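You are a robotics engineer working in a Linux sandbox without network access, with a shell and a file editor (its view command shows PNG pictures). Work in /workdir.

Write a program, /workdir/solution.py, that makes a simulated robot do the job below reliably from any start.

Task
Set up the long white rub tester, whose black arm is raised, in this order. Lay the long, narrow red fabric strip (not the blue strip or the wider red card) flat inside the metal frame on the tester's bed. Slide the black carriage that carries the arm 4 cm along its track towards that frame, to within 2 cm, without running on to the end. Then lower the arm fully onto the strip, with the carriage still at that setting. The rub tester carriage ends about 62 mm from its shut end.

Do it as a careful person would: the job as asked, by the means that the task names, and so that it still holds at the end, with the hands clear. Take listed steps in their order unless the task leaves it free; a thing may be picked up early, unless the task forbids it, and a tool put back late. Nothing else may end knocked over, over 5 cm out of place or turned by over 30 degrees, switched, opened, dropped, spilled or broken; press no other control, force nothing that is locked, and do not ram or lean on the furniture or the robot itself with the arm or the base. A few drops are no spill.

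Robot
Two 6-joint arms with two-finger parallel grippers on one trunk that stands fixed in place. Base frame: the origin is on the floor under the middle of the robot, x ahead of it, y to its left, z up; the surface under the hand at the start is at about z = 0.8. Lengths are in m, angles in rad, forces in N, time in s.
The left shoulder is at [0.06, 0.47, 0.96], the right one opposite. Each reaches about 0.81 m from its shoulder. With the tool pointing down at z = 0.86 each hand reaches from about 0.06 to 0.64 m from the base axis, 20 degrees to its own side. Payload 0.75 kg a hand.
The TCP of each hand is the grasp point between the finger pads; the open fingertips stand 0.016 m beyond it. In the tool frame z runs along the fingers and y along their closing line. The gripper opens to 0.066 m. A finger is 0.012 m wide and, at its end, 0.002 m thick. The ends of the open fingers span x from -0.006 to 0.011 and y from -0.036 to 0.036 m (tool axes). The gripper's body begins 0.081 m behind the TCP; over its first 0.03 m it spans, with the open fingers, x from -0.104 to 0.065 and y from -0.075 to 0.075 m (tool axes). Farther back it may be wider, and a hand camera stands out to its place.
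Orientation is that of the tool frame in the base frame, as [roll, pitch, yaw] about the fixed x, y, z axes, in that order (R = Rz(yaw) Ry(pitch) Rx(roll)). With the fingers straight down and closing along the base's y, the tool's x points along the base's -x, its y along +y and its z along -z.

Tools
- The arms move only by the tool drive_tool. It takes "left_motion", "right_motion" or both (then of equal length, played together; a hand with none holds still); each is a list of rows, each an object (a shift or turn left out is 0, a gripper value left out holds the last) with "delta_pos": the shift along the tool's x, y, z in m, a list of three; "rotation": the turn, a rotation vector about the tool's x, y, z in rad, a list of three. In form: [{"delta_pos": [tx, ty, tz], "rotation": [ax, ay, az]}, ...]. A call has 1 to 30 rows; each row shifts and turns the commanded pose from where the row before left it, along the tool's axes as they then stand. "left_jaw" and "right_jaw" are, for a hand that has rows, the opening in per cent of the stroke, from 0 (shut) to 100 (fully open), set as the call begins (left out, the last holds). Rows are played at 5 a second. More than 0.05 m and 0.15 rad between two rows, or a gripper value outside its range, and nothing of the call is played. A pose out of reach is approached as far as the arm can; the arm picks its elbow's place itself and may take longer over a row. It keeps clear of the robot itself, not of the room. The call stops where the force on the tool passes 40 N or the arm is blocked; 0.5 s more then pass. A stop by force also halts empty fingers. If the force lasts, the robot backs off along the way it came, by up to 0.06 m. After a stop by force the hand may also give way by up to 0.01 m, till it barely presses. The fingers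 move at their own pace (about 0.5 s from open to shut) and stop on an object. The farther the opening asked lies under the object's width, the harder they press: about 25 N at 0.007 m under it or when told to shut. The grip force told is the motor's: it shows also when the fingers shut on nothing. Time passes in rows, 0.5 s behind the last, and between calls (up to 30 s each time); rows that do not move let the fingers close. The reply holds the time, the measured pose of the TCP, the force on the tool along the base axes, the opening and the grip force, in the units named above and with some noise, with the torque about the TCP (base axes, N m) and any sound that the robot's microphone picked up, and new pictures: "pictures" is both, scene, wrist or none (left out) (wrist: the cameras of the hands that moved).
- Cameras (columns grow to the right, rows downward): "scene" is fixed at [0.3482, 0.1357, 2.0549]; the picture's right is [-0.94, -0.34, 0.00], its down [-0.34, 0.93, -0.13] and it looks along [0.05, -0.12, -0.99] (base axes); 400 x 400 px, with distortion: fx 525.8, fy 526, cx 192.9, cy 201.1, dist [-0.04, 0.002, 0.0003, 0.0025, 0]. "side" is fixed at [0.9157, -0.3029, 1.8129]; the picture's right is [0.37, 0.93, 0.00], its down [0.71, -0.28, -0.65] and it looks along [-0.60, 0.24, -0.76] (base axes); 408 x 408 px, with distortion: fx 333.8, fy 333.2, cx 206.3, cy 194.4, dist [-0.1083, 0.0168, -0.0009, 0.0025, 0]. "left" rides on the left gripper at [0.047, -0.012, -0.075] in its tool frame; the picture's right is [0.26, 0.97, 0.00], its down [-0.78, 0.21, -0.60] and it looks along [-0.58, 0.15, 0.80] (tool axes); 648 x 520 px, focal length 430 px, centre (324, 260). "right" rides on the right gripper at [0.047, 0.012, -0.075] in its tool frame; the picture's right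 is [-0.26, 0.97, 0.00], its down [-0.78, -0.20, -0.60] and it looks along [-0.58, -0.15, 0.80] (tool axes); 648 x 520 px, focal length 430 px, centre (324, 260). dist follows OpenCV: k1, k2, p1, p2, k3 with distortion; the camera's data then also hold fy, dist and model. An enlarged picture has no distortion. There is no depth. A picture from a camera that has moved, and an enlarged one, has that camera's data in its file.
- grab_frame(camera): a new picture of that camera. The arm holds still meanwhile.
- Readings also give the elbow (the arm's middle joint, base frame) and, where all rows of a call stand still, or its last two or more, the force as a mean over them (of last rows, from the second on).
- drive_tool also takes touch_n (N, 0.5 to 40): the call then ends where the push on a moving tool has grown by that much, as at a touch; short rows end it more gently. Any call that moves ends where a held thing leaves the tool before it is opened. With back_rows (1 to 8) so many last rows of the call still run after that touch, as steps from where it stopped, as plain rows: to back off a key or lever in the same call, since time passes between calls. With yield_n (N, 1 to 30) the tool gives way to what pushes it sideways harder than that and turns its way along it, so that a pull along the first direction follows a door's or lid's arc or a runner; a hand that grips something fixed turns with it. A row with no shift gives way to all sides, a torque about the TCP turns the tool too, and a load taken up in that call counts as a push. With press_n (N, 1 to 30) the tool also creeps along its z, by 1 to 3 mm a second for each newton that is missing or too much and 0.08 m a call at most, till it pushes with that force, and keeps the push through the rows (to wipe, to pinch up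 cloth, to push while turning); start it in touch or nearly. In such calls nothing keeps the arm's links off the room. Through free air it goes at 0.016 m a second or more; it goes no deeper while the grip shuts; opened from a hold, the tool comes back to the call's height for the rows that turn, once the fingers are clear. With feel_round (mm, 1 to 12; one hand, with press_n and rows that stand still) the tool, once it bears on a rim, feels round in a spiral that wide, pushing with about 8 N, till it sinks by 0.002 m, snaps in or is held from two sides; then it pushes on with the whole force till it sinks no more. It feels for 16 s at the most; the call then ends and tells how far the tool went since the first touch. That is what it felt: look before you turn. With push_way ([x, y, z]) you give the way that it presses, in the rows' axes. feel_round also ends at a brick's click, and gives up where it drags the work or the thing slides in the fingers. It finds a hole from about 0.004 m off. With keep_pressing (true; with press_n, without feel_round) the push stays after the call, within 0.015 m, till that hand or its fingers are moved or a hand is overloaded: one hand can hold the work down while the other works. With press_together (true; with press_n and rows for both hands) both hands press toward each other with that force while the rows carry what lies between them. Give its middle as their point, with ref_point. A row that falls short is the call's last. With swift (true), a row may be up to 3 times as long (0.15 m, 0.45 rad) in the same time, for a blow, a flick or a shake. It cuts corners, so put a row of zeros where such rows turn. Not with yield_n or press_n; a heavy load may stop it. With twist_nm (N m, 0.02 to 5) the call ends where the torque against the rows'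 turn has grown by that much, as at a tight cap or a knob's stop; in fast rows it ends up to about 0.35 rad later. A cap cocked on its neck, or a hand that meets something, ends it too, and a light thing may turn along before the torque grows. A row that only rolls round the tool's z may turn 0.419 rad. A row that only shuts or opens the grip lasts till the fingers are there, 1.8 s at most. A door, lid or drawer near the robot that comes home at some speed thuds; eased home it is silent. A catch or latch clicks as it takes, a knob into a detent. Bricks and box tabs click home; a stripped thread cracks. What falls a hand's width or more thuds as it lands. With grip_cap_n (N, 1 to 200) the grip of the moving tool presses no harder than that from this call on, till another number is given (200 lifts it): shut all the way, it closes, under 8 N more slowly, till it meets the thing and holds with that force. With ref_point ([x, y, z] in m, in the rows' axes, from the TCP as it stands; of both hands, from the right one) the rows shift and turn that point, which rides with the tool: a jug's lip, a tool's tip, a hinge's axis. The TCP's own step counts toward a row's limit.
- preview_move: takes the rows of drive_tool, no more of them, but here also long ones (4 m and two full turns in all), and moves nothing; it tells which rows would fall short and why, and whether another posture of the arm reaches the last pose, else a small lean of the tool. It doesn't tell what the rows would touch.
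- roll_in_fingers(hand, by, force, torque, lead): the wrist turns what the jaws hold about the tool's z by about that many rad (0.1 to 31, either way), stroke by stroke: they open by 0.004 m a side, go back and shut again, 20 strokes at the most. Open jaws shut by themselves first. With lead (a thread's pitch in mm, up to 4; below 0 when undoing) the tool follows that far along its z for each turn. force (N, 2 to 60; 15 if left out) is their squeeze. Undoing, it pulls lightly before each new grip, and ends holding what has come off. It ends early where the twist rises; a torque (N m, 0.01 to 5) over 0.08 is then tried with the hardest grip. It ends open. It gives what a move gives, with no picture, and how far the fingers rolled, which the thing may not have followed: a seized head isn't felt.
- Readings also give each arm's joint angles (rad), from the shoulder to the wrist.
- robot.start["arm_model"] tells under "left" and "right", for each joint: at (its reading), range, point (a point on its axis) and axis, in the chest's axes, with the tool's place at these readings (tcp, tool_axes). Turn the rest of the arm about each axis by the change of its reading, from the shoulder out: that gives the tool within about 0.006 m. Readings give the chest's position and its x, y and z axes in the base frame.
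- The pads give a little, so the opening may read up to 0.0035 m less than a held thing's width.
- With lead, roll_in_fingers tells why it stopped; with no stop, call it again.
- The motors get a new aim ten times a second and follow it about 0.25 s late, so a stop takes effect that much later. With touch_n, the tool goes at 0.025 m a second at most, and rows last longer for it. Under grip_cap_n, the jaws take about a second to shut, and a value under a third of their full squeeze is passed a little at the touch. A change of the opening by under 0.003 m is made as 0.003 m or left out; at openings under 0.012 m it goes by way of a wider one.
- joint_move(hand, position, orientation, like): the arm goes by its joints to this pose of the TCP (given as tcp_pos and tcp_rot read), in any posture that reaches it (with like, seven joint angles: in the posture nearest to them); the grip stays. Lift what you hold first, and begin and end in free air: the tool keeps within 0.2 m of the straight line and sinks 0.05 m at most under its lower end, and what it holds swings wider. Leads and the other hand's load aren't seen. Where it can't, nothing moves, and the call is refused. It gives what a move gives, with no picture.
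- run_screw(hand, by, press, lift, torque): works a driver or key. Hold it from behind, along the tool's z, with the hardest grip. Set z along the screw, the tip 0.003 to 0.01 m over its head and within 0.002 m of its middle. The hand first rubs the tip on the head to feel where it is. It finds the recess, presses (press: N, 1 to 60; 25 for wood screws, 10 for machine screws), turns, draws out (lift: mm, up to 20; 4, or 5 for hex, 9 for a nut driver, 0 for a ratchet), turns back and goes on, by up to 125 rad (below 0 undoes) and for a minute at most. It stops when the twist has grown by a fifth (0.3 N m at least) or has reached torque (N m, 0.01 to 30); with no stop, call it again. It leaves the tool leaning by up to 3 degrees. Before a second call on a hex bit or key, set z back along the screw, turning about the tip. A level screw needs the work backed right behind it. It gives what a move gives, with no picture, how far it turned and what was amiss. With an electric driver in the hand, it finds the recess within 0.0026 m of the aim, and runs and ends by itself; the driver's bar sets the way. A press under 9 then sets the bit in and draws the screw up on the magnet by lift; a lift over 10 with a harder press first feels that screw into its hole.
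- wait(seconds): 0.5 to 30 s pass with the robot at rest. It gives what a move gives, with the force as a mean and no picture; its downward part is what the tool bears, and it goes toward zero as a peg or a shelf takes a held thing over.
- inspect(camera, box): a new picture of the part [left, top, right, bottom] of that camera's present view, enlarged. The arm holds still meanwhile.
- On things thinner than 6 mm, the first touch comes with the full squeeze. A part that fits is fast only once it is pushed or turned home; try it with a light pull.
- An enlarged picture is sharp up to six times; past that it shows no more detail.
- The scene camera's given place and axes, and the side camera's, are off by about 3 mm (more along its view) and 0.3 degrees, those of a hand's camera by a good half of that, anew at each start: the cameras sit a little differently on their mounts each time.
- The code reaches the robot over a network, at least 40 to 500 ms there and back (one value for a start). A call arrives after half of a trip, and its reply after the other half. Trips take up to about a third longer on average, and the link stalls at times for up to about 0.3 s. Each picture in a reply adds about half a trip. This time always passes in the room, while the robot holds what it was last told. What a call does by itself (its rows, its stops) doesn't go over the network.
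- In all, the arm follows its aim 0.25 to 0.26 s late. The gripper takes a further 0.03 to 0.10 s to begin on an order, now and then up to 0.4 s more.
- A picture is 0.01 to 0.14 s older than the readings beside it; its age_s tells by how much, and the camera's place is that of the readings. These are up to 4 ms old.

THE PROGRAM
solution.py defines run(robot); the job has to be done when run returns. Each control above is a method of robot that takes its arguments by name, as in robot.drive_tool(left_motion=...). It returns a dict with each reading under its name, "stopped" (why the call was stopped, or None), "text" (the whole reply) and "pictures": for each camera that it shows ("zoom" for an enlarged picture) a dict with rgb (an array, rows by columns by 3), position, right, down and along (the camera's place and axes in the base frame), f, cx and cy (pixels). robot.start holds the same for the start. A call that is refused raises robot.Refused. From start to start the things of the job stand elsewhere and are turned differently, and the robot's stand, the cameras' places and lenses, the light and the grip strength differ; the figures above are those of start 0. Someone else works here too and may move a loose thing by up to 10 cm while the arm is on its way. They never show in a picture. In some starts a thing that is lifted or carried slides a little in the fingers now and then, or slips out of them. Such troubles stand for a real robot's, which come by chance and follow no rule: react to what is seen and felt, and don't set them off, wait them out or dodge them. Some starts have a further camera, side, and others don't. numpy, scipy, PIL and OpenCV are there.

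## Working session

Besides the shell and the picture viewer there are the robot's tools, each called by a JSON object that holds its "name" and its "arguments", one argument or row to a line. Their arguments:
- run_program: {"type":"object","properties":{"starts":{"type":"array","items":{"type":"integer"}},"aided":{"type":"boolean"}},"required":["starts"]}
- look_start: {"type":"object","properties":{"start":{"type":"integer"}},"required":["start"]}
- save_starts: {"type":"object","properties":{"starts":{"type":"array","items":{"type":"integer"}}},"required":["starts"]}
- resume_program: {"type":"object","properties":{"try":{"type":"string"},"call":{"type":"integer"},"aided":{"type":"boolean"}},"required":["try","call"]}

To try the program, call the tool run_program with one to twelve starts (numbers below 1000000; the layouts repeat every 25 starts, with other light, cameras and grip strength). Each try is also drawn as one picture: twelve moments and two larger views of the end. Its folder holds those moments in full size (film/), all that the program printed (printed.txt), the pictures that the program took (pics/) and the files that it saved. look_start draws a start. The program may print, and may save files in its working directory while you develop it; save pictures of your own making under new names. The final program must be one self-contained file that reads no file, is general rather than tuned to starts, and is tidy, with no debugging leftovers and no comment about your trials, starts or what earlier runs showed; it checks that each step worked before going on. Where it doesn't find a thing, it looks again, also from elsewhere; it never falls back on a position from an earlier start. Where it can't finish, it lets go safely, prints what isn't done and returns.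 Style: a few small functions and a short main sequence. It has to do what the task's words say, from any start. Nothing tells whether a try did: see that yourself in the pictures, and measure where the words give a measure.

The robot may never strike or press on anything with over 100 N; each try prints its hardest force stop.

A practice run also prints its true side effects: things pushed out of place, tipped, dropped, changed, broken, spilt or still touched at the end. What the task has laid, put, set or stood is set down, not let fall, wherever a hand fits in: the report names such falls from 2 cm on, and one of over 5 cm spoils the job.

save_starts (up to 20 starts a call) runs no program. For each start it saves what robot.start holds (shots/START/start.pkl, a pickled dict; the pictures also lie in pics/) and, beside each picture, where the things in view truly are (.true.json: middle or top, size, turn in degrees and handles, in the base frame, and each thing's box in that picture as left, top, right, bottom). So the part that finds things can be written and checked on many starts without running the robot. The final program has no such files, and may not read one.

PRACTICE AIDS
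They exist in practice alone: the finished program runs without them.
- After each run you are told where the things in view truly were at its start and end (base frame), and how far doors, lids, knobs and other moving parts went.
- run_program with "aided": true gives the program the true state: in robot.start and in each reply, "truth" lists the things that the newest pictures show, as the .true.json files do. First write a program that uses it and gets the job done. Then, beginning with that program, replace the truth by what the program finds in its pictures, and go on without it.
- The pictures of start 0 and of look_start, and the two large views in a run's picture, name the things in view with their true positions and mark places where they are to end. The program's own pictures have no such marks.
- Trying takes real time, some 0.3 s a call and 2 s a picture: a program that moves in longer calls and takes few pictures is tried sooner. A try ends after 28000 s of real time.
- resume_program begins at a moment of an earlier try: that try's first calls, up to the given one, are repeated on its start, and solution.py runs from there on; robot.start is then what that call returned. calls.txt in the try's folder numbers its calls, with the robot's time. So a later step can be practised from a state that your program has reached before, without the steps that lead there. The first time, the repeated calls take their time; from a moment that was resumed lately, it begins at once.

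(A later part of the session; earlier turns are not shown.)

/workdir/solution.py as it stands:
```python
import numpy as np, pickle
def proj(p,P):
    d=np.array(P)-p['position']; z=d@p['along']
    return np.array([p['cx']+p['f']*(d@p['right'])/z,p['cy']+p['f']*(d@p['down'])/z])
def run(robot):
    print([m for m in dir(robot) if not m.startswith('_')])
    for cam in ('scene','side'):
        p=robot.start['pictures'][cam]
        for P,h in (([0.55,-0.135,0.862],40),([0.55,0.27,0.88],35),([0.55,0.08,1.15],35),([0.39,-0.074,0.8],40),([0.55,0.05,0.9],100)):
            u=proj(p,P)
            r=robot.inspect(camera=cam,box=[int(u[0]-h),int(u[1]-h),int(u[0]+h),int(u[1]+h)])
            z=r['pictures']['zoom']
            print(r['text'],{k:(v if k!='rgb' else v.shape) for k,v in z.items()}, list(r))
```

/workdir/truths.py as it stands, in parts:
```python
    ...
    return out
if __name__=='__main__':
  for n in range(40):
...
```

```bash
cd /workdir; ls runs/004_start0 runs/004_start0/*/; head -c 900 runs/004_start0/printed.txt; cat runs/004_start0/calls.txt; cat > mont.py <<'E'
import sys,cv2,numpy as np
def mont(files,out,cols=3,h=None,label=True):
    ims=[cv2.imread(f) if isinstance(f,str) else f for f in files]
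    H=h or max(i.shape[0] for i in ims)
    ims=[cv2.resize(i,(int(i.shape[1]*H/i.shape[0]),H),interpolation=cv2.INTER_AREA if i.shape[0]>H else cv2.INTER_CUBIC) for i in ims]
    W=max(i.shape[1] for i in ims)
    ims=[np.pad(i,((0,0),(0,W-i.shape[1]),(0,0))) for i in ims]
    for i,f in zip(ims,files):
        if label and isinstance(f,str): cv2.putText(i,'/'.join(f.split('/')[-3::2]),(4,14),0,0.45,(0,255,255),1)
    while len(ims)%cols: ims.append(np.zeros_like(ims[0]))
    cv2.imwrite(out,np.vstack([np.hstack(ims[i:i+cols]) for i in range(0,len(ims),cols)]))
if __name__=='__main__':
    mont(sys.argv[4:],sys.argv[1],int(sys.argv[2]),int(sys.argv[3]))
E
python3 mont.py v/a.png 4 400 runs/004_start0/pics/*zoom*.png
```

```text
runs/004_start0:
calls.txt
film
film.png
pics
printed.txt
solution.py

runs/004_start0/film/:
00_0s.png
01_0s.png
02_0s.png
03_5s.png
04_5s.png
05_5s.png
06_5s.png
07_5s.png
08_5s.png
09_6s.png
10_6s.png
11_6s.png

runs/004_start0/pics/:
000_left.json
000_left.png
000_right.json
000_right.png
000_scene.json
000_scene.png
000_side.json
000_side.png
001_zoom.json
001_zoom.png
002_zoom.json
002_zoom.png
003_zoom.json
003_zoom.png
004_zoom.json
004_zoom.png
005_zoom.json
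005_zoom.png
006_zoom.json
006_zoom.png
007_zoom.json
007_zoom.png
008_zoom.json
008_zoom.png
009_zoom.json
009_zoom.png
010_zoom.json
010_zoom.png
['Refused', 'start']
4.98 times; it has an f, cx and cy of its own {'position': array([0.3482, 0.1357, 2.0549]), 'right': array([-0.9387, -0.3447,  0.    ]), 'down': array([-0.3417,  0.9305, -0.1321]), 'along': array([ 0.0455, -0.124 , -0.9912]), 'f': 2616.4, 'cx': 409.2, 'cy': 549.7, 'age_s': 0.025, 'rgb': (400, 400, 3)} ['stopped', 'text', '4.98 times; it has an f, cx and cy of its own', 'truth', 'pictures']
5.64 times; it has an f, cx and cy of its own {'position': array([0.3482, 0.1357, 2.0549]), 'right': array([-0.9387, -0.3447,  0.    ]), 'down': array([-0.3417,  0.9305, -0.1321]), 'along': array([ 0.0455, -0.124 , -0.9912]), 'f': 2963.8, 'cx': 811.8, 'cy': -343.2, 'age_s': 0.02, 'rgb': (400, 400, 3)} ['stopped', 'text', '5.64 times; it has an f, cx and cy of its own', 'truth', 'pictures']
5.67 times; it has an f, cx and cy of its own {'position': array([0.3482, 0.1357, 2.0549]), '1 0.2 s inspect
2 0.8 s inspect
3 1.4 s inspect
4 2.0 s inspect
5 2.6 s inspect
6 3.1 s inspect
7 3.7 s inspect
8 4.3 s inspect
9 4.9 s inspect
10 5.5 s inspect
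```

View /workdir/v/a.png

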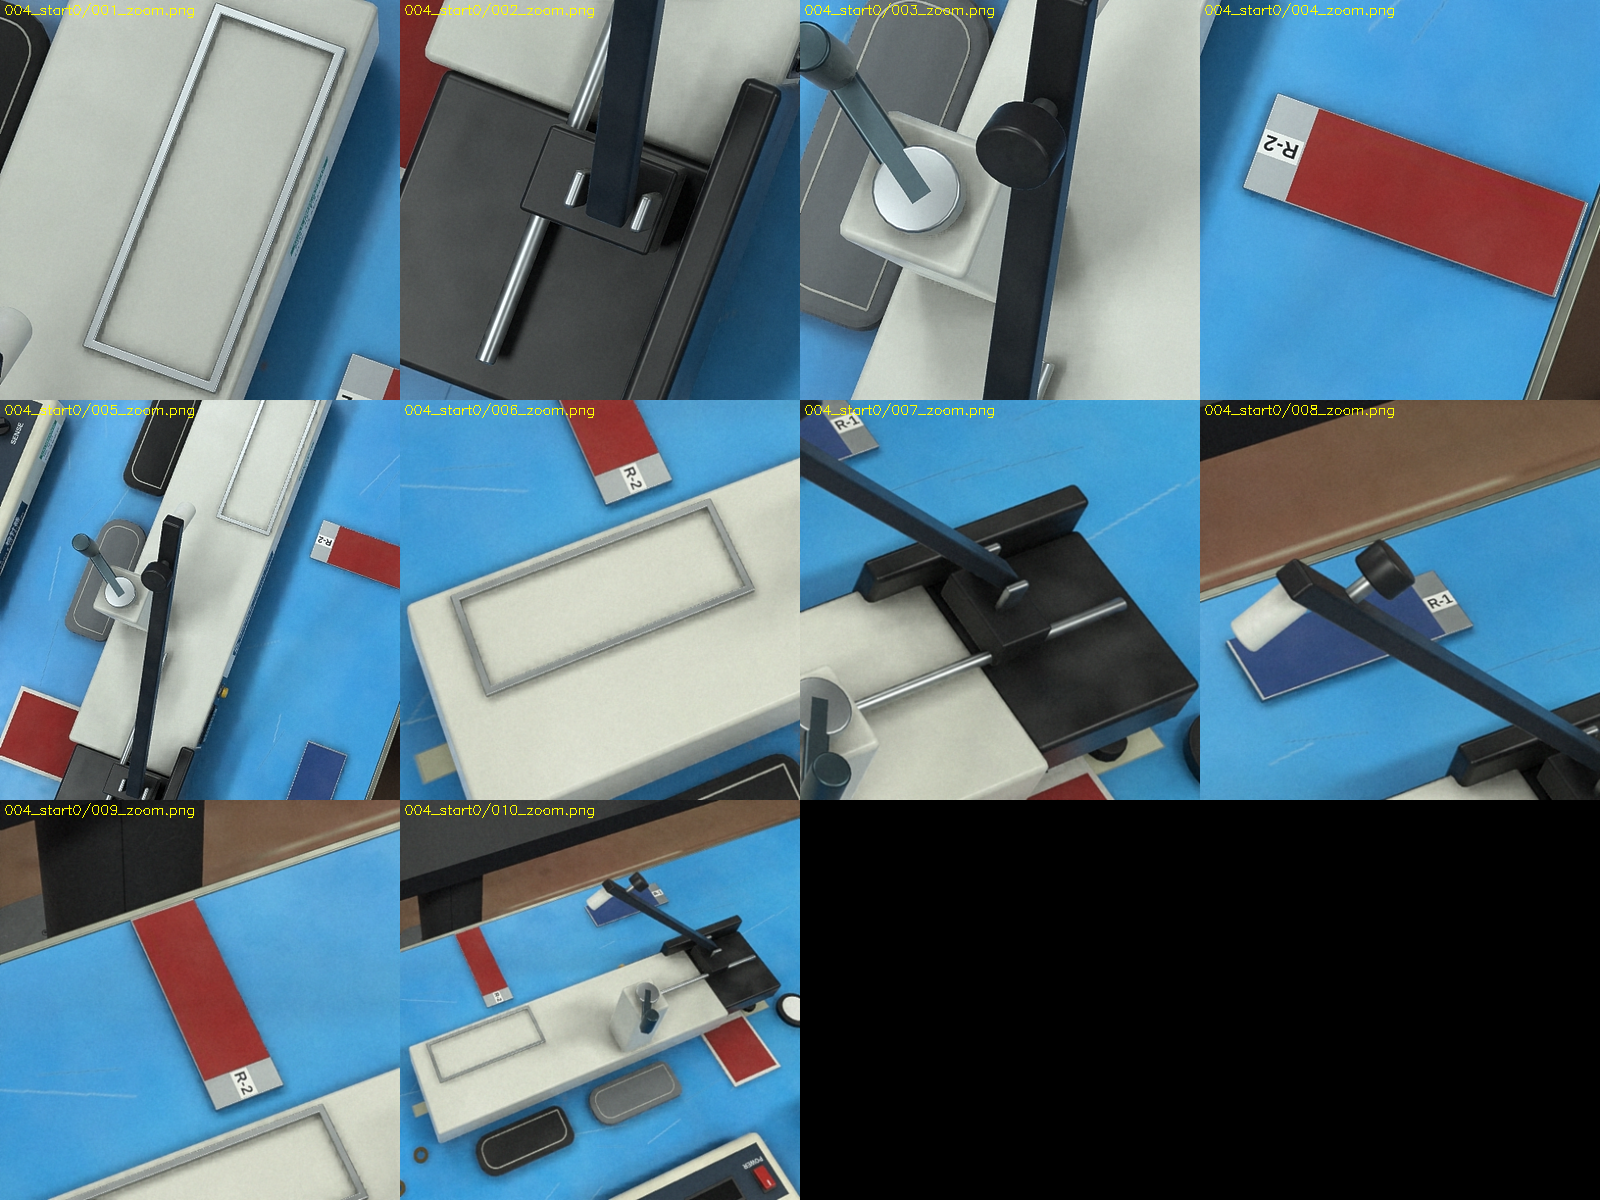

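View /workdir/runs/004_start0/film.png

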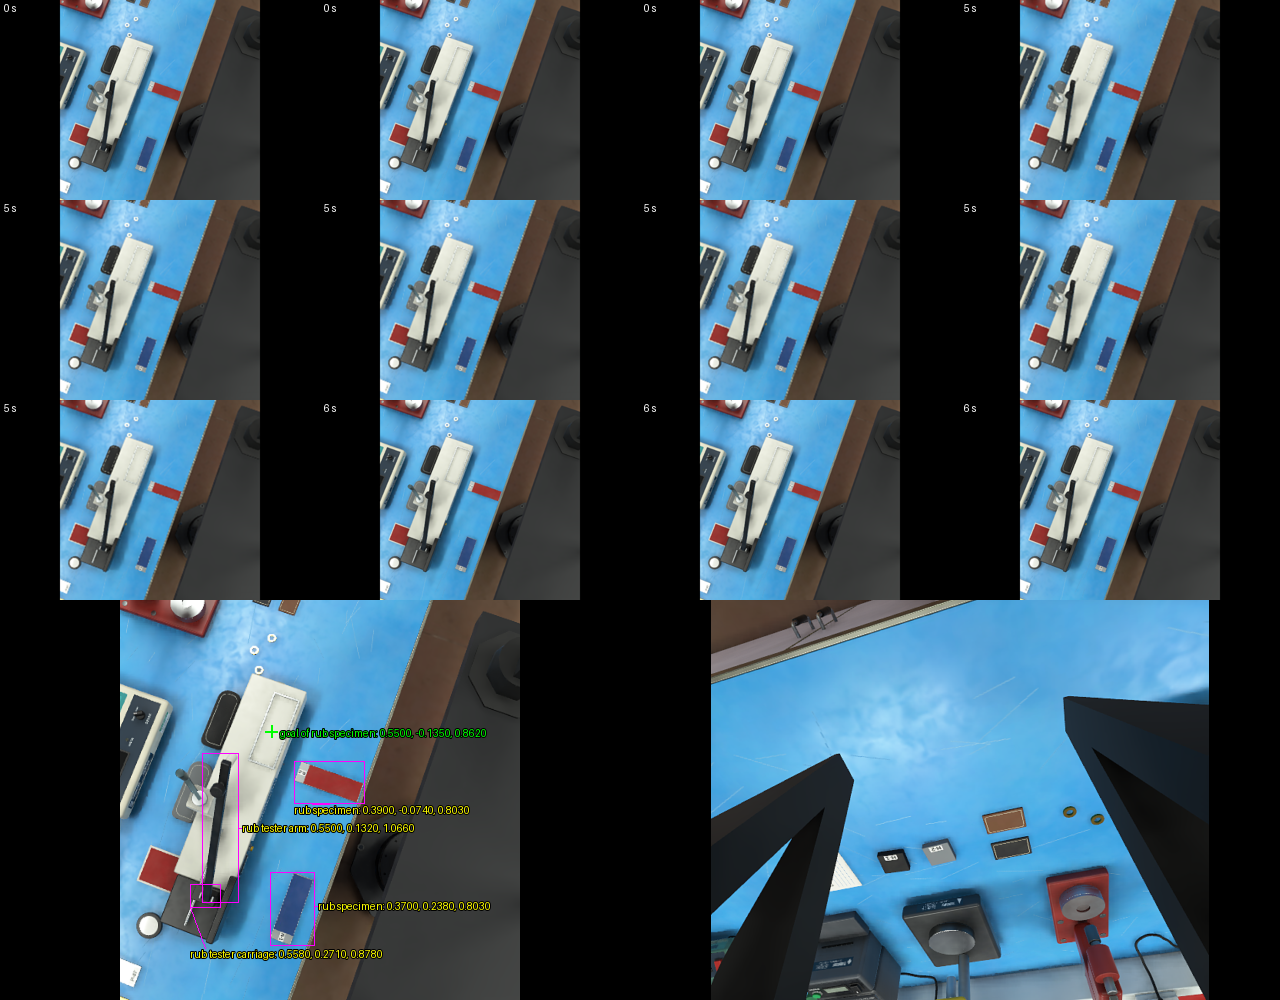

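```bash
cd /workdir; cat > dev_base.py <<'E'
import numpy as np, pickle, cv2
from scipy.spatial.transform import Rotation as Rot
np.set_printoptions(precision=4,suppress=True,linewidth=160)
LOG=[]
def pose(R,p):
    T=np.eye(4); T[:3,:3]=R; T[:3,3]=p; return T
def tool(yaw,lean,p):
    "tool -x heads along yaw (deg); lean>0: fingers point ahead along yaw"
    R=Rot.from_euler('z',yaw,degrees=True)*Rot.from_euler('y',180-lean,degrees=True)
    return pose(R.as_matrix(),p)
def read(r,h): return pose(Rot.from_euler('xyz',r[h+'_tcp_rot']).as_matrix(),r[h+'_tcp_pos'])
def diff(A,B):
    return (B[:3,3]-A[:3,3])*1000, np.degrees(Rot.from_matrix(B[:3,:3]@A[:3,:3].T).as_rotvec())
class Arm:
    def __init__(s,robot,h):
        s.robot,s.h=robot,h; s.r=robot.start; s.cmd=read(s.r,h)
    def rows(s,T,step=0.03,turn=0.12,A=None):
        A=s.cmd if A is None else A
        d=T[:3,3]-A[:3,3]; w=Rot.from_matrix(A[:3,:3].T@T[:3,:3]).as_rotvec()
        n=int(max(np.ceil(np.linalg.norm(d)/step),np.ceil(np.linalg.norm(w)/turn),1))
        out=[]
        for i in range(n):
            R=A[:3,:3]@Rot.from_rotvec(w*i/n).as_matrix()
            out.append({'delta_pos':(R.T@d/n).tolist(),'rotation':(w/n).tolist()})
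        return out
    def go(s,T,step=0.03,turn=0.12,still=0,jaw=None,pic=None,tag='',**kw):
        rows=s.rows(T,step,turn)+[{'delta_pos':[0,0,0]}]*still
        while rows:
            a=dict(kw); a[s.h+'_motion']=rows[:30]; rows=rows[30:]
            if jaw is not None: a[s.h+'_jaw']=jaw
            if pic and not rows: a['pictures']=pic
            s.r=s.robot.drive_tool(**a)
            if s.r['stopped']: break
        s.cmd=T.copy(); s.T=read(s.r,s.h)
        LOG.append((tag,s.h,T.copy(),s.r))
        print(tag,s.h,'t',s.r['t'],'cmd',T[:3,3],'err',*[np.round(x,1) for x in diff(T,s.T)],'F',s.r[s.h+'_wrist_force'],'w',s.r[s.h+'_gripper_width'],s.r[s.h+'_finger_force'],s.r['stopped'])
        return s.r
def zoom(robot,cam,P,half,tag=''):
    p=robot.start['pictures'][cam]
    d=np.array(P)-p['position']; z=d@p['along']
    u=np.array([p['cx']+p['f']*(d@p['right'])/z,p['cy']+p['f']*(d@p['down'])/z]); h=half*p['f']/z
    n=p['rgb'].shape[0]
    u=np.clip(u,h,n-h)
    r=robot.inspect(camera=cam,box=[int(u[0]-h),int(u[1]-h),int(u[0]+h),int(u[1]+h)])
    LOG.append((tag,cam,None,r)); return r
def save(): pickle.dump(LOG,open('log.pkl','wb'))
E
cat > exp.py <<'E'
def run(robot):
    R=Arm(robot,'right'); L=Arm(robot,'left')
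    zoom(robot,'side',[0.3,-0.47,1.27],0.17)
    zoom(robot,'side',[0.3,0.47,1.27],0.17)
    R.go(tool(45,15,[0.42,-0.27,1.05]),pic='wrist')
    print(R.r['text'])
    R.go(R.cmd); R.go(R.cmd); R.go(R.cmd,still=4)
    print(R.r['text'])
    R.go(tool(90,25,[0.55,-0.16,0.98]),pic='wrist')
    R.go(tool(90,25,[0.55,-0.135,0.92]),pic='wrist')
    zoom(robot,'side',[0.55,-0.16,0.97],0.17)
    zoom(robot,'scene',[0.55,-0.16,0.97],0.17)
    for d in ([1,0,0],[1,0,0],[1,0,0],[2,0,0],[2,0,0],[-2,0,0],[-2,0,0],[-2,0,0],[-2,0,0],[0,2,0],[0,2,0],[0,2,0],[0,-2,0],[0,-2,0],[0,-2,0],[0,0,2],[0,0,2],[0,0,2],[0,0,-2],[0,0,-2],[0,0,-2]):
        T=R.cmd.copy(); T[:3,3]+=np.array(d)/1000; R.go(T,pic='wrist',tag='small')
    R.go(tool(90,25,[0.55,-0.135,0.89]),pic='wrist')
    R.go(tool(90,25,[0.50,-0.2,1.0]),pic='wrist')
    R.go(tool(30,40,[0.42,-0.1,1.05]),pic='wrist')
    R.go(tool(45,15,[0.36,-0.35,1.1]))
    L.go(tool(0,30,[0.42,0.29,1.0]),pic='wrist')
    L.go(tool(0,35,[0.46,0.29,0.94]),pic='wrist')
    L.go(tool(-45,25,[0.50,0.36,0.98]),pic='wrist')
    L.go(tool(-90,25,[0.55,0.36,0.96]),pic='wrist')
    zoom(robot,'side',[0.55,0.3,0.97],0.17)
    save()
E
cat dev_base.py exp.py > solution.py
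```

```text
(no output)
```

{"name": "run_program", "arguments": {
  "starts": [0],
  "aided": true
}}

```text
start 0: the program ran to its end; ended at 61 s after 40 calls; force stops 0; side effects: none; picture: runs/005_start0/film.png
truly, at the start (base frame, m): rub specimen middle [0.39, -0.074, 0.803], turned 0.0 degrees; rub tester bed top [0.55, -0.135, 0.862], turned -90.0 degrees; rub tester carriage middle [0.558, 0.271, 0.878], slid to 0.0216 (shut 0.0, open 0.102); rub tester arm middle [0.55, 0.132, 1.066], turned to 49.2 degrees (shut -1.0, open 50.0); rub specimen middle [0.37, 0.238, 0.803], turned 90.0 degrees
truly, at the end (base frame, m): rub specimen middle [0.39, -0.074, 0.803], turned 0.0 degrees; rub tester bed top [0.55, -0.135, 0.862], turned -90.0 degrees; rub tester carriage middle [0.558, 0.271, 0.878], slid to 0.0216 (shut 0.0, open 0.102); rub tester arm middle [0.55, 0.132, 1.066], turned to 49.2 degrees (shut -1.0, open 50.0); calibration tile middle [0.67, 0.39, 0.806], turned 90.0 degrees; shade card middle [0.68, 0.26, 0.802], turned -90.0 degrees; plated coupon middle [0.69, 0.51, 0.802], turned -90.0 degrees; rub specimen middle [0.37, 0.238, 0.803], turned 90.0 degrees; plated coupon middle [0.69, 0.59, 0.802], turned -90.0 degrees; rub tester crank middle [0.643, 0.064, 1.008], turned to 55.1 degrees (shut 0.0, open 360.0); rub tester middle [0.577, 0.057, 0.895], turned -90.0 degrees; colour meter read button middle [0.877, 0.36, 1.006], slid to -0.0 (shut 0.0, open 0.003); colour meter power switch middle [0.875, 0.432, 1.005], turned to -7.0 degrees (shut -7.0, open 7.0); shoulder pad middle [0.69, 0.063, 0.806]; needle detector power switch middle [0.867, 0.143, 0.867], turned to -7.0 degrees (shut -7.0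, open 7.0); plating gauge power switch middle [0.863, 0.58, 0.856], turned to -7.0 degrees (shut -7.0, open 7.0)
truly, parts that move: rub tester carriage slides from 0 (shut) to 102 (open) mm: 21.6 at the start, 21.6 to 21.6 on the way, 21.6 at the end; rub tester arm turns from -1 (shut) to 50 (open) degrees: 49.2 at the start, 49.2 to 49.2 on the way, 49.2 at the end; rub tester crank turns from 0 (shut) to 360 (open) degrees: 55.1 at the start, 55.1 to 55.1 on the way, 55.1 at the end; rub tester counter zero button slides from 0 (shut) to 3 (open) mm: -0 at the start, -0 to -0 on the way, -0 at the end; needle detector sense dial turns from 0 (shut) to 60 (open) degrees: 0 at the start, 0 to 0 on the way, 0 at the end; eyelet press ram slides from 0 (shut) to 42 (open) mm: -0 at the start, -0 to -0 on the way, -0 at the end; colour meter read button slides from 0 (shut) to 3 (open) mm: -0 at the start, -0 to -0 on the way, -0 at the end; needle detector power switch turns from -7 (shut) to 7 (open) degrees: -7 at the start, -7 to -7 on the way, -7 at the end
one
small right t 25.1 cmd [ 0.549 -0.135  0.92 ] err [  0.7  -2.7 -18.3] [-1.4  1.5 -0.2] F [24.1, 12.3, 1.7] w 0.066 0.1 None
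small right t 26.4 cmd [ 0.549 -0.133  0.92 ] err [ -0.1  -3.5 -18.1] [-1.4  1.6  0.1] F [12.6, 5.7, -1.7] w 0.066 0.2 None
small right t 27.7 cmd [ 0.549 -0.131  0.92 ] err [ -1.2  -3.9 -18. ] [-1.4  1.6  0.1] F [-0.2, 0.2, -2.7] w 0.066 0.0 None
small right t 29.0 cmd [ 0.549 -0.129  0.92 ] err [ -0.8  -4.1 -15.5] [-1.2  1.4 -0.1] F [-14.2, -8.9, -5.8] w 0.066 0.1 None
small right t 30.3 cmd [ 0.549 -0.131  0.92 ] err [ -0.5  -1.6 -14.8] [-1.2  1.3 -0.1] F [-7.6, -4.2, -4.6] w 0.066 0.0 None
small right t 31.7 cmd [ 0.549 -0.133  0.92 ] err [ -0.2   0.  -14.5] [-1.2  1.2  0. ] F [11.4, 7.2, 1.0] w 0.066 0.0 None
small right t 33.0 cmd [ 0.549 -0.135  0.92 ] err [ -1.   -0.3 -17.3] [-1.4  1.4  0.1] F [23.7, 12.3, 0.9] w 0.066 0.0 None
small right t 34.3 cmd [ 0.549 -0.135  0.922] err [ -1.4  -0.7 -20. ] [-1.4  1.6  0.2] F [6.7, 3.6, -3.4] w 0.066 0.0 None
small right t 35.6 cmd [ 0.549 -0.135  0.924] err [ -1.3  -1.1 -21.8] [-1.4  1.6  0.1] F [14.2, 8.4, -2.2] w 0.066 0.1 None
small right t 36.9 cmd [ 0.549 -0.135  0.926] err [ -1.8  -1.5 -23.4] [-1.5  1.7  0.2] F [10.1, 5.0, -4.5] w 0.066 0.0 None
small right t 38.3 cmd [ 0.549 -0.135  0.924] err [ -2.   -1.6 -20.9] [-1.5  1.8  0.2] F [-2.9, 0.3, -4.6] w 0.066 0.1 None
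small right t 39.6 cmd [ 0.549 -0.135  0.922] err [ -1.6  -1.5 -18.4] [-1.4  1.7  0.3] F [2.3, 0.1, -2.8] w 0.066 0.0 None
small right t 40.9 cmd [ 0.549 -0.135  0.92 ] err [ -1.1  -1.4 -15.9] [-1.4  1.6  0.2] F [7.2, 3.7, -0.4] w 0.066 0.0 None
 right t 42.4 cmd [ 0.55  -0.135  0.89 ] err [1.8 0.2 2.6] [-0.5 -0.2  0.2] F [4.8, 3.1, 6.7] w 0.066 0.1 None
 right t 44.5 cmd [ 0.5 -0.2  1. ] err [  3.1   1.4 -17.5] [-1.   1.4 -0.1] F [21.5, 9.9, 2.7] w 0.066 0.0 None
 right t 47.4 cmd [ 0.42 -0.1   1.05] err [  1.9   0.7 -18.3] [-1.7  1.1  0.1] F [5.8, 4.9, -4.8] w 0.066 0.0 None
 right t 50.2 cmd [ 0.36 -0.35  1.1 ] err [  1.6  -0.1 -10.1] [-0.8  1.1  0.1] F [4.8, 2.2, -5.0] w 0.066 0.1 None
 left t 53.0 cmd [0.42 0.29 1.  ] err [-1.6  0.3  5.6] [-0.1 -0.1  0. ] F [1.3, 0.1, 6.0] w 0.066 0.0 None
 left t 54.7 cmd [0.46 0.29 0.94] err [-1.9 -0.5  6.5] [ 0.1 -0.2  0.1] F [1.9, -2.3, 6.5] w 0.066 0.1 None
 left t 57.3 cmd [0.5  0.36 0.98] err [-1.9 -0.5 -1.5] [0.2 0.1 0. ] F [-14.0, 1.9, -2.9] w 0.066 0.0 None
 left t 59.8 cmd [0.55 0.36 0.96] err [-0.7 -0.6 -1. ] [ 0.4 -0.   0.3] F [-17.9, 0.0, -4.1] w 0.066 0.2 None
```

```bash
cd /workdir; head -60 runs/005_start0/printed.txt; ls runs/005_start0 runs/005_start0/pics | grep -v json | tr '\n' ' '; cd runs/005_start0/pics; python3 ../../../mont.py ../../../v/a.png 3 440 001_zoom.png 002_zoom.png 003_right.png 007_right.png 008_right.png 009_zoom.png 010_zoom.png 032_right.png 033_right.png
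```

```text
 right t 3.7 cmd [ 0.42 -0.27  1.05] err [-1.8 -2.9 -1.6] [-0.9  0.3 -0.5] F [-12.9, -6.5, -6.4] w 0.066 0.1 None
t: 3.7
left_tcp_pos: [0.3005, 0.4697, 1.1583]
left_tcp_rot: [3.138, -0.007, 3.142]
left_wrist_force: [-2.0, 1.2, -1.5]
left_ft_torque: [-0.1, -0.27, -0.05]
left_gripper_width: 0.066
left_finger_force: 0.0
left_joint angles: [0.003, -0.335, 0.0, 1.583, -0.003, 1.901, 0.002]
left_elbow: [0.0171, 0.4699, 1.263]
right_tcp_pos: [0.4182, -0.2729, 1.0484]
right_tcp_rot: [-3.134, 0.247, -2.363]
right_wrist_force: [-12.9, -6.5, -6.4]
right_ft_torque: [-0.29, 0.3, -0.02]
right_gripper_width: 0.066
right_finger_force: 0.1
right_joint angles: [0.469, 0.01, 0.0, 1.62, 0.072, 1.276, -0.321]
right_elbow: [0.1159, -0.442, 1.2589]
right joints allow a turn about the tool's z of: [3.316, -2.618]
chest position: [-0.0001, -0.0001, 0.96]
chest axes: [[1.0, 0.0, 0.0], [0.0, 1.0, 0.0], [0.0, 0.0, 1.0]]
 right t 5.0 cmd [ 0.42 -0.27  1.05] err [-0.7 -1.9 -1.9] [-0.7  0.2 -0.4] F [-12.5, -7.3, -5.7] w 0.066 0.0 None
 right t 6.1 cmd [ 0.42 -0.27  1.05] err [-0.5 -1.7 -1.7] [-0.7  0.2 -0.4] F [-11.5, -5.7, -4.5] w 0.066 0.0 None
 right t 8.0 cmd [ 0.42 -0.27  1.05] err [-0.2 -1.5 -1.4] [-0.7  0.2 -0.4] F [-9.4, -5.8, -2.3] w 0.066 0.1 None
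t: 8.0
left_tcp_pos: [0.3004, 0.4696, 1.1583]
left_tcp_rot: [3.138, -0.007, 3.142]
left_wrist_force: [-1.2, 0.6, -1.1]
left_mean force: [-0.98, 0.93, -1.52]
left_ft_torque: [-0.05, -0.22, -0.05]
left_gripper_width: 0.066
left_finger_force: 0.1
left_joint angles: [0.003, -0.335, 0.0, 1.583, -0.003, 1.902, 0.002]
left_elbow: [0.0171, 0.4699, 1.263]
right_tcp_pos: [0.4198, -0.2715, 1.0486]
right_tcp_rot: [-3.135, 0.251, -2.361]
right_wrist_force: [-9.4, -5.8, -2.3]
right_mean force: [-10.43, -5.83, -3.65]
right_ft_torque: [-0.21, 0.27, 0.01]
right_gripper_width: 0.066
right_finger_force: 0.1
right_joint angles: [0.471, 0.014, 0.0, 1.614, 0.072, 1.272, -0.323]
right_elbow: [0.117, -0.4412, 1.259]
right joints allow a turn about the tool's z of: [3.316, -2.618]
chest position: [-0.0001, -0.0001, 0.96]
chest axes: [[1.0, 0.0, 0.0], [0.0, 1.0, 0.0], [0.0, 0.0, 1.0]]
 right t 10.3 cmd [ 0.55 -0.16  0.98] err [-2.5 -1.3 -2.9] [-0.8  0.2 -0.2] F [-25.7, -10.3, -7.8] w 0.066 0.0 None
 right t 12.0 cmd [ 0.55  -0.135  0.92 ] err [ 1.6 -2.8  3.9] [-0.5 -0.3 -0.1] F [5.1, 2.2, 6.7] w 0.066 0.0 None
small right t 14.6 cmd [ 0.551 -0.135  0.92 ] err [ 0.1 -2.6  0.2] [-0.7  0.1 -0. ] F [-10.7, -6.0, 2.1] w 0.066 0.1 None
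small right t 15.9 cmd [ 0.552 -0.135  0.92 ] err [ 0.1 -1.8 -2.4] [-0.7  0.2  0. ] F [-26.2, -13.1, -4.1] w 0.066 0.0 None
small right t 17.2 cmd [ 0.553 -0.135  0.92 ] err [-0.8 -1.7 -2.3] [-0.7  0.2  0. ] F [-26.1, -13.4, -4.5] w 0.066 0.0 None
small right t 18.6 cmd [ 0.555 -0.135  0.92 ] err [-1.1 -0.5 -1.8] [-0.6  0.1  0.1] F [-28.0, -13.6, -4.6] w 0.066 0.0 None
small right t 19.9 cmd [ 0.557 -0.135  0.92 ] err [-1.3 -0.4 -2.8] [-0.6  0.2  0.3] F [-27.9, -14.2, -3.2] w 0.066 0.1 None
small right t 21.2 cmd [ 0.555 -0.135  0.92 ] err [ 0.6 -0.5 -3.8] [-0.7  0.3  0.2] F [12.5, 5.6, 5.8] w 0.066 0.1 None
small right t 22.5 cmd [ 0.553 -0.135  0.92 ] err [ 1.  -1.6 -8.4] [-0.9  0.7  0.1] F [15.5, 7.2, 4.8] w 0.066 0.0 None
small right t 23.8 cmd [ 0.551 -0.135  0.92 ] err [  1.5  -2.4 -12.8] [-1.1  1.  -0. ] F [20.0, 8.1, 2.4] w 0.066 0.2 None
small right t 25.1 cmd [ 0.549 -0.135  0.92 ] err [  0.7  -2.7 -18.3] [-1.4  1.5 -0.2] F [24.1, 12.3, 1.7] w 0.066 0.1 None
small right t 26.4 cmd [ 0.549 -0.133  0.92 ] err [ -0.1  -3.5 -18.1] [-1.4  1.6  0.1] F [12.6, 5.7, -1.7] w 0.066 0.2 None
small right t 27.7 cmd [ 0.549 -0.131  0.92 ] err [ -1.2  -3.9 -18. ] [-1.4  1.6  0.1] F [-0.2, 0.2, -2.7] w 0.066 0.0 None
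small right t 29.0 cmd [ 0.549 -0.129  0.92 ] err [ -0.8  -4.1 -15.5] [-1.2  1.4 -0.1] F [-14.2, -8.9, -5.8] w 0.066 0.1 None
runs/005_start0: calls.txt film film.png log.pkl pics printed.txt solution.py  runs/005_start0/pics: 000_left.png 000_right.png 000_scene.png 000_side.png 001_zoom.png 002_zoom.png 003_right.png 008_right.png 009_right.png 011_zoom.png 012_zoom.png 013_right.png 014_right.png 015_right.png 017_right.png 018_right.png 019_right.png 020_right.png 022_right.png 023_right.png 024_right.png 025_right.png 027_right.png 028_right.png 029_right.png 030_right.png 032_right.png 033_right.png 034_right.png 035_right.png 037_right.png 038_right.png 039_right.png 040_right.png 042_right.png 045_left.png 046_left.png 047_left.png 049_left.png 050_zoom.png [ WARN:0@0.033] global loadsave.cpp:275 findDecoder imread_('007_right.png'): can't open/read file: check file path/integrity
[ WARN:0@0.046] global loadsave.cpp:275 findDecoder imread_('009_zoom.png'): can't open/read file: check file path/integrity
[ WARN:0@0.046] global loadsave.cpp:275 findDecoder imread_('010_zoom.png'): can't open/read file: check file path/integrity
Traceback (most recent call last):
  File "/workdir/runs/005_start0/pics/../../../mont.py", line 13, in <module>
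    mont(sys.argv[4:],sys.argv[1],int(sys.argv[2]),int(sys.argv[3]))
    ~~~~^^^^^^^^^^^^^^^^^^^^^^^^^^^^^^^^^^^^^^^^^^^^^^^^^^^^^^^^^^^^
  File "/workdir/runs/005_start0/pics/../../../mont.py", line 5, in mont
    ims=[cv2.resize(i,(int(i.shape[1]*H/i.shape[0]),H),interpolation=cv2.INTER_AREA if i.shape[0]>H else cv2.INTER_CUBIC) for i in ims]
                           ^^^^^^^
AttributeError: 'NoneType' object has no attribute 'shape'
```

```bash
cd /workdir/runs/005_start0/pics; python3 ../../../mont.py ../../../v/a.png 3 420 001_zoom.png 002_zoom.png 003_right.png 008_right.png 009_right.png 011_zoom.png 039_right.png 040_right.png 042_right.png;  python3 ../../../mont.py ../../../v/b.png 3 480 045_left.png 046_left.png 047_left.png 049_left.png 050_zoom.png 012_zoom.png
```

```text
(no output)
```

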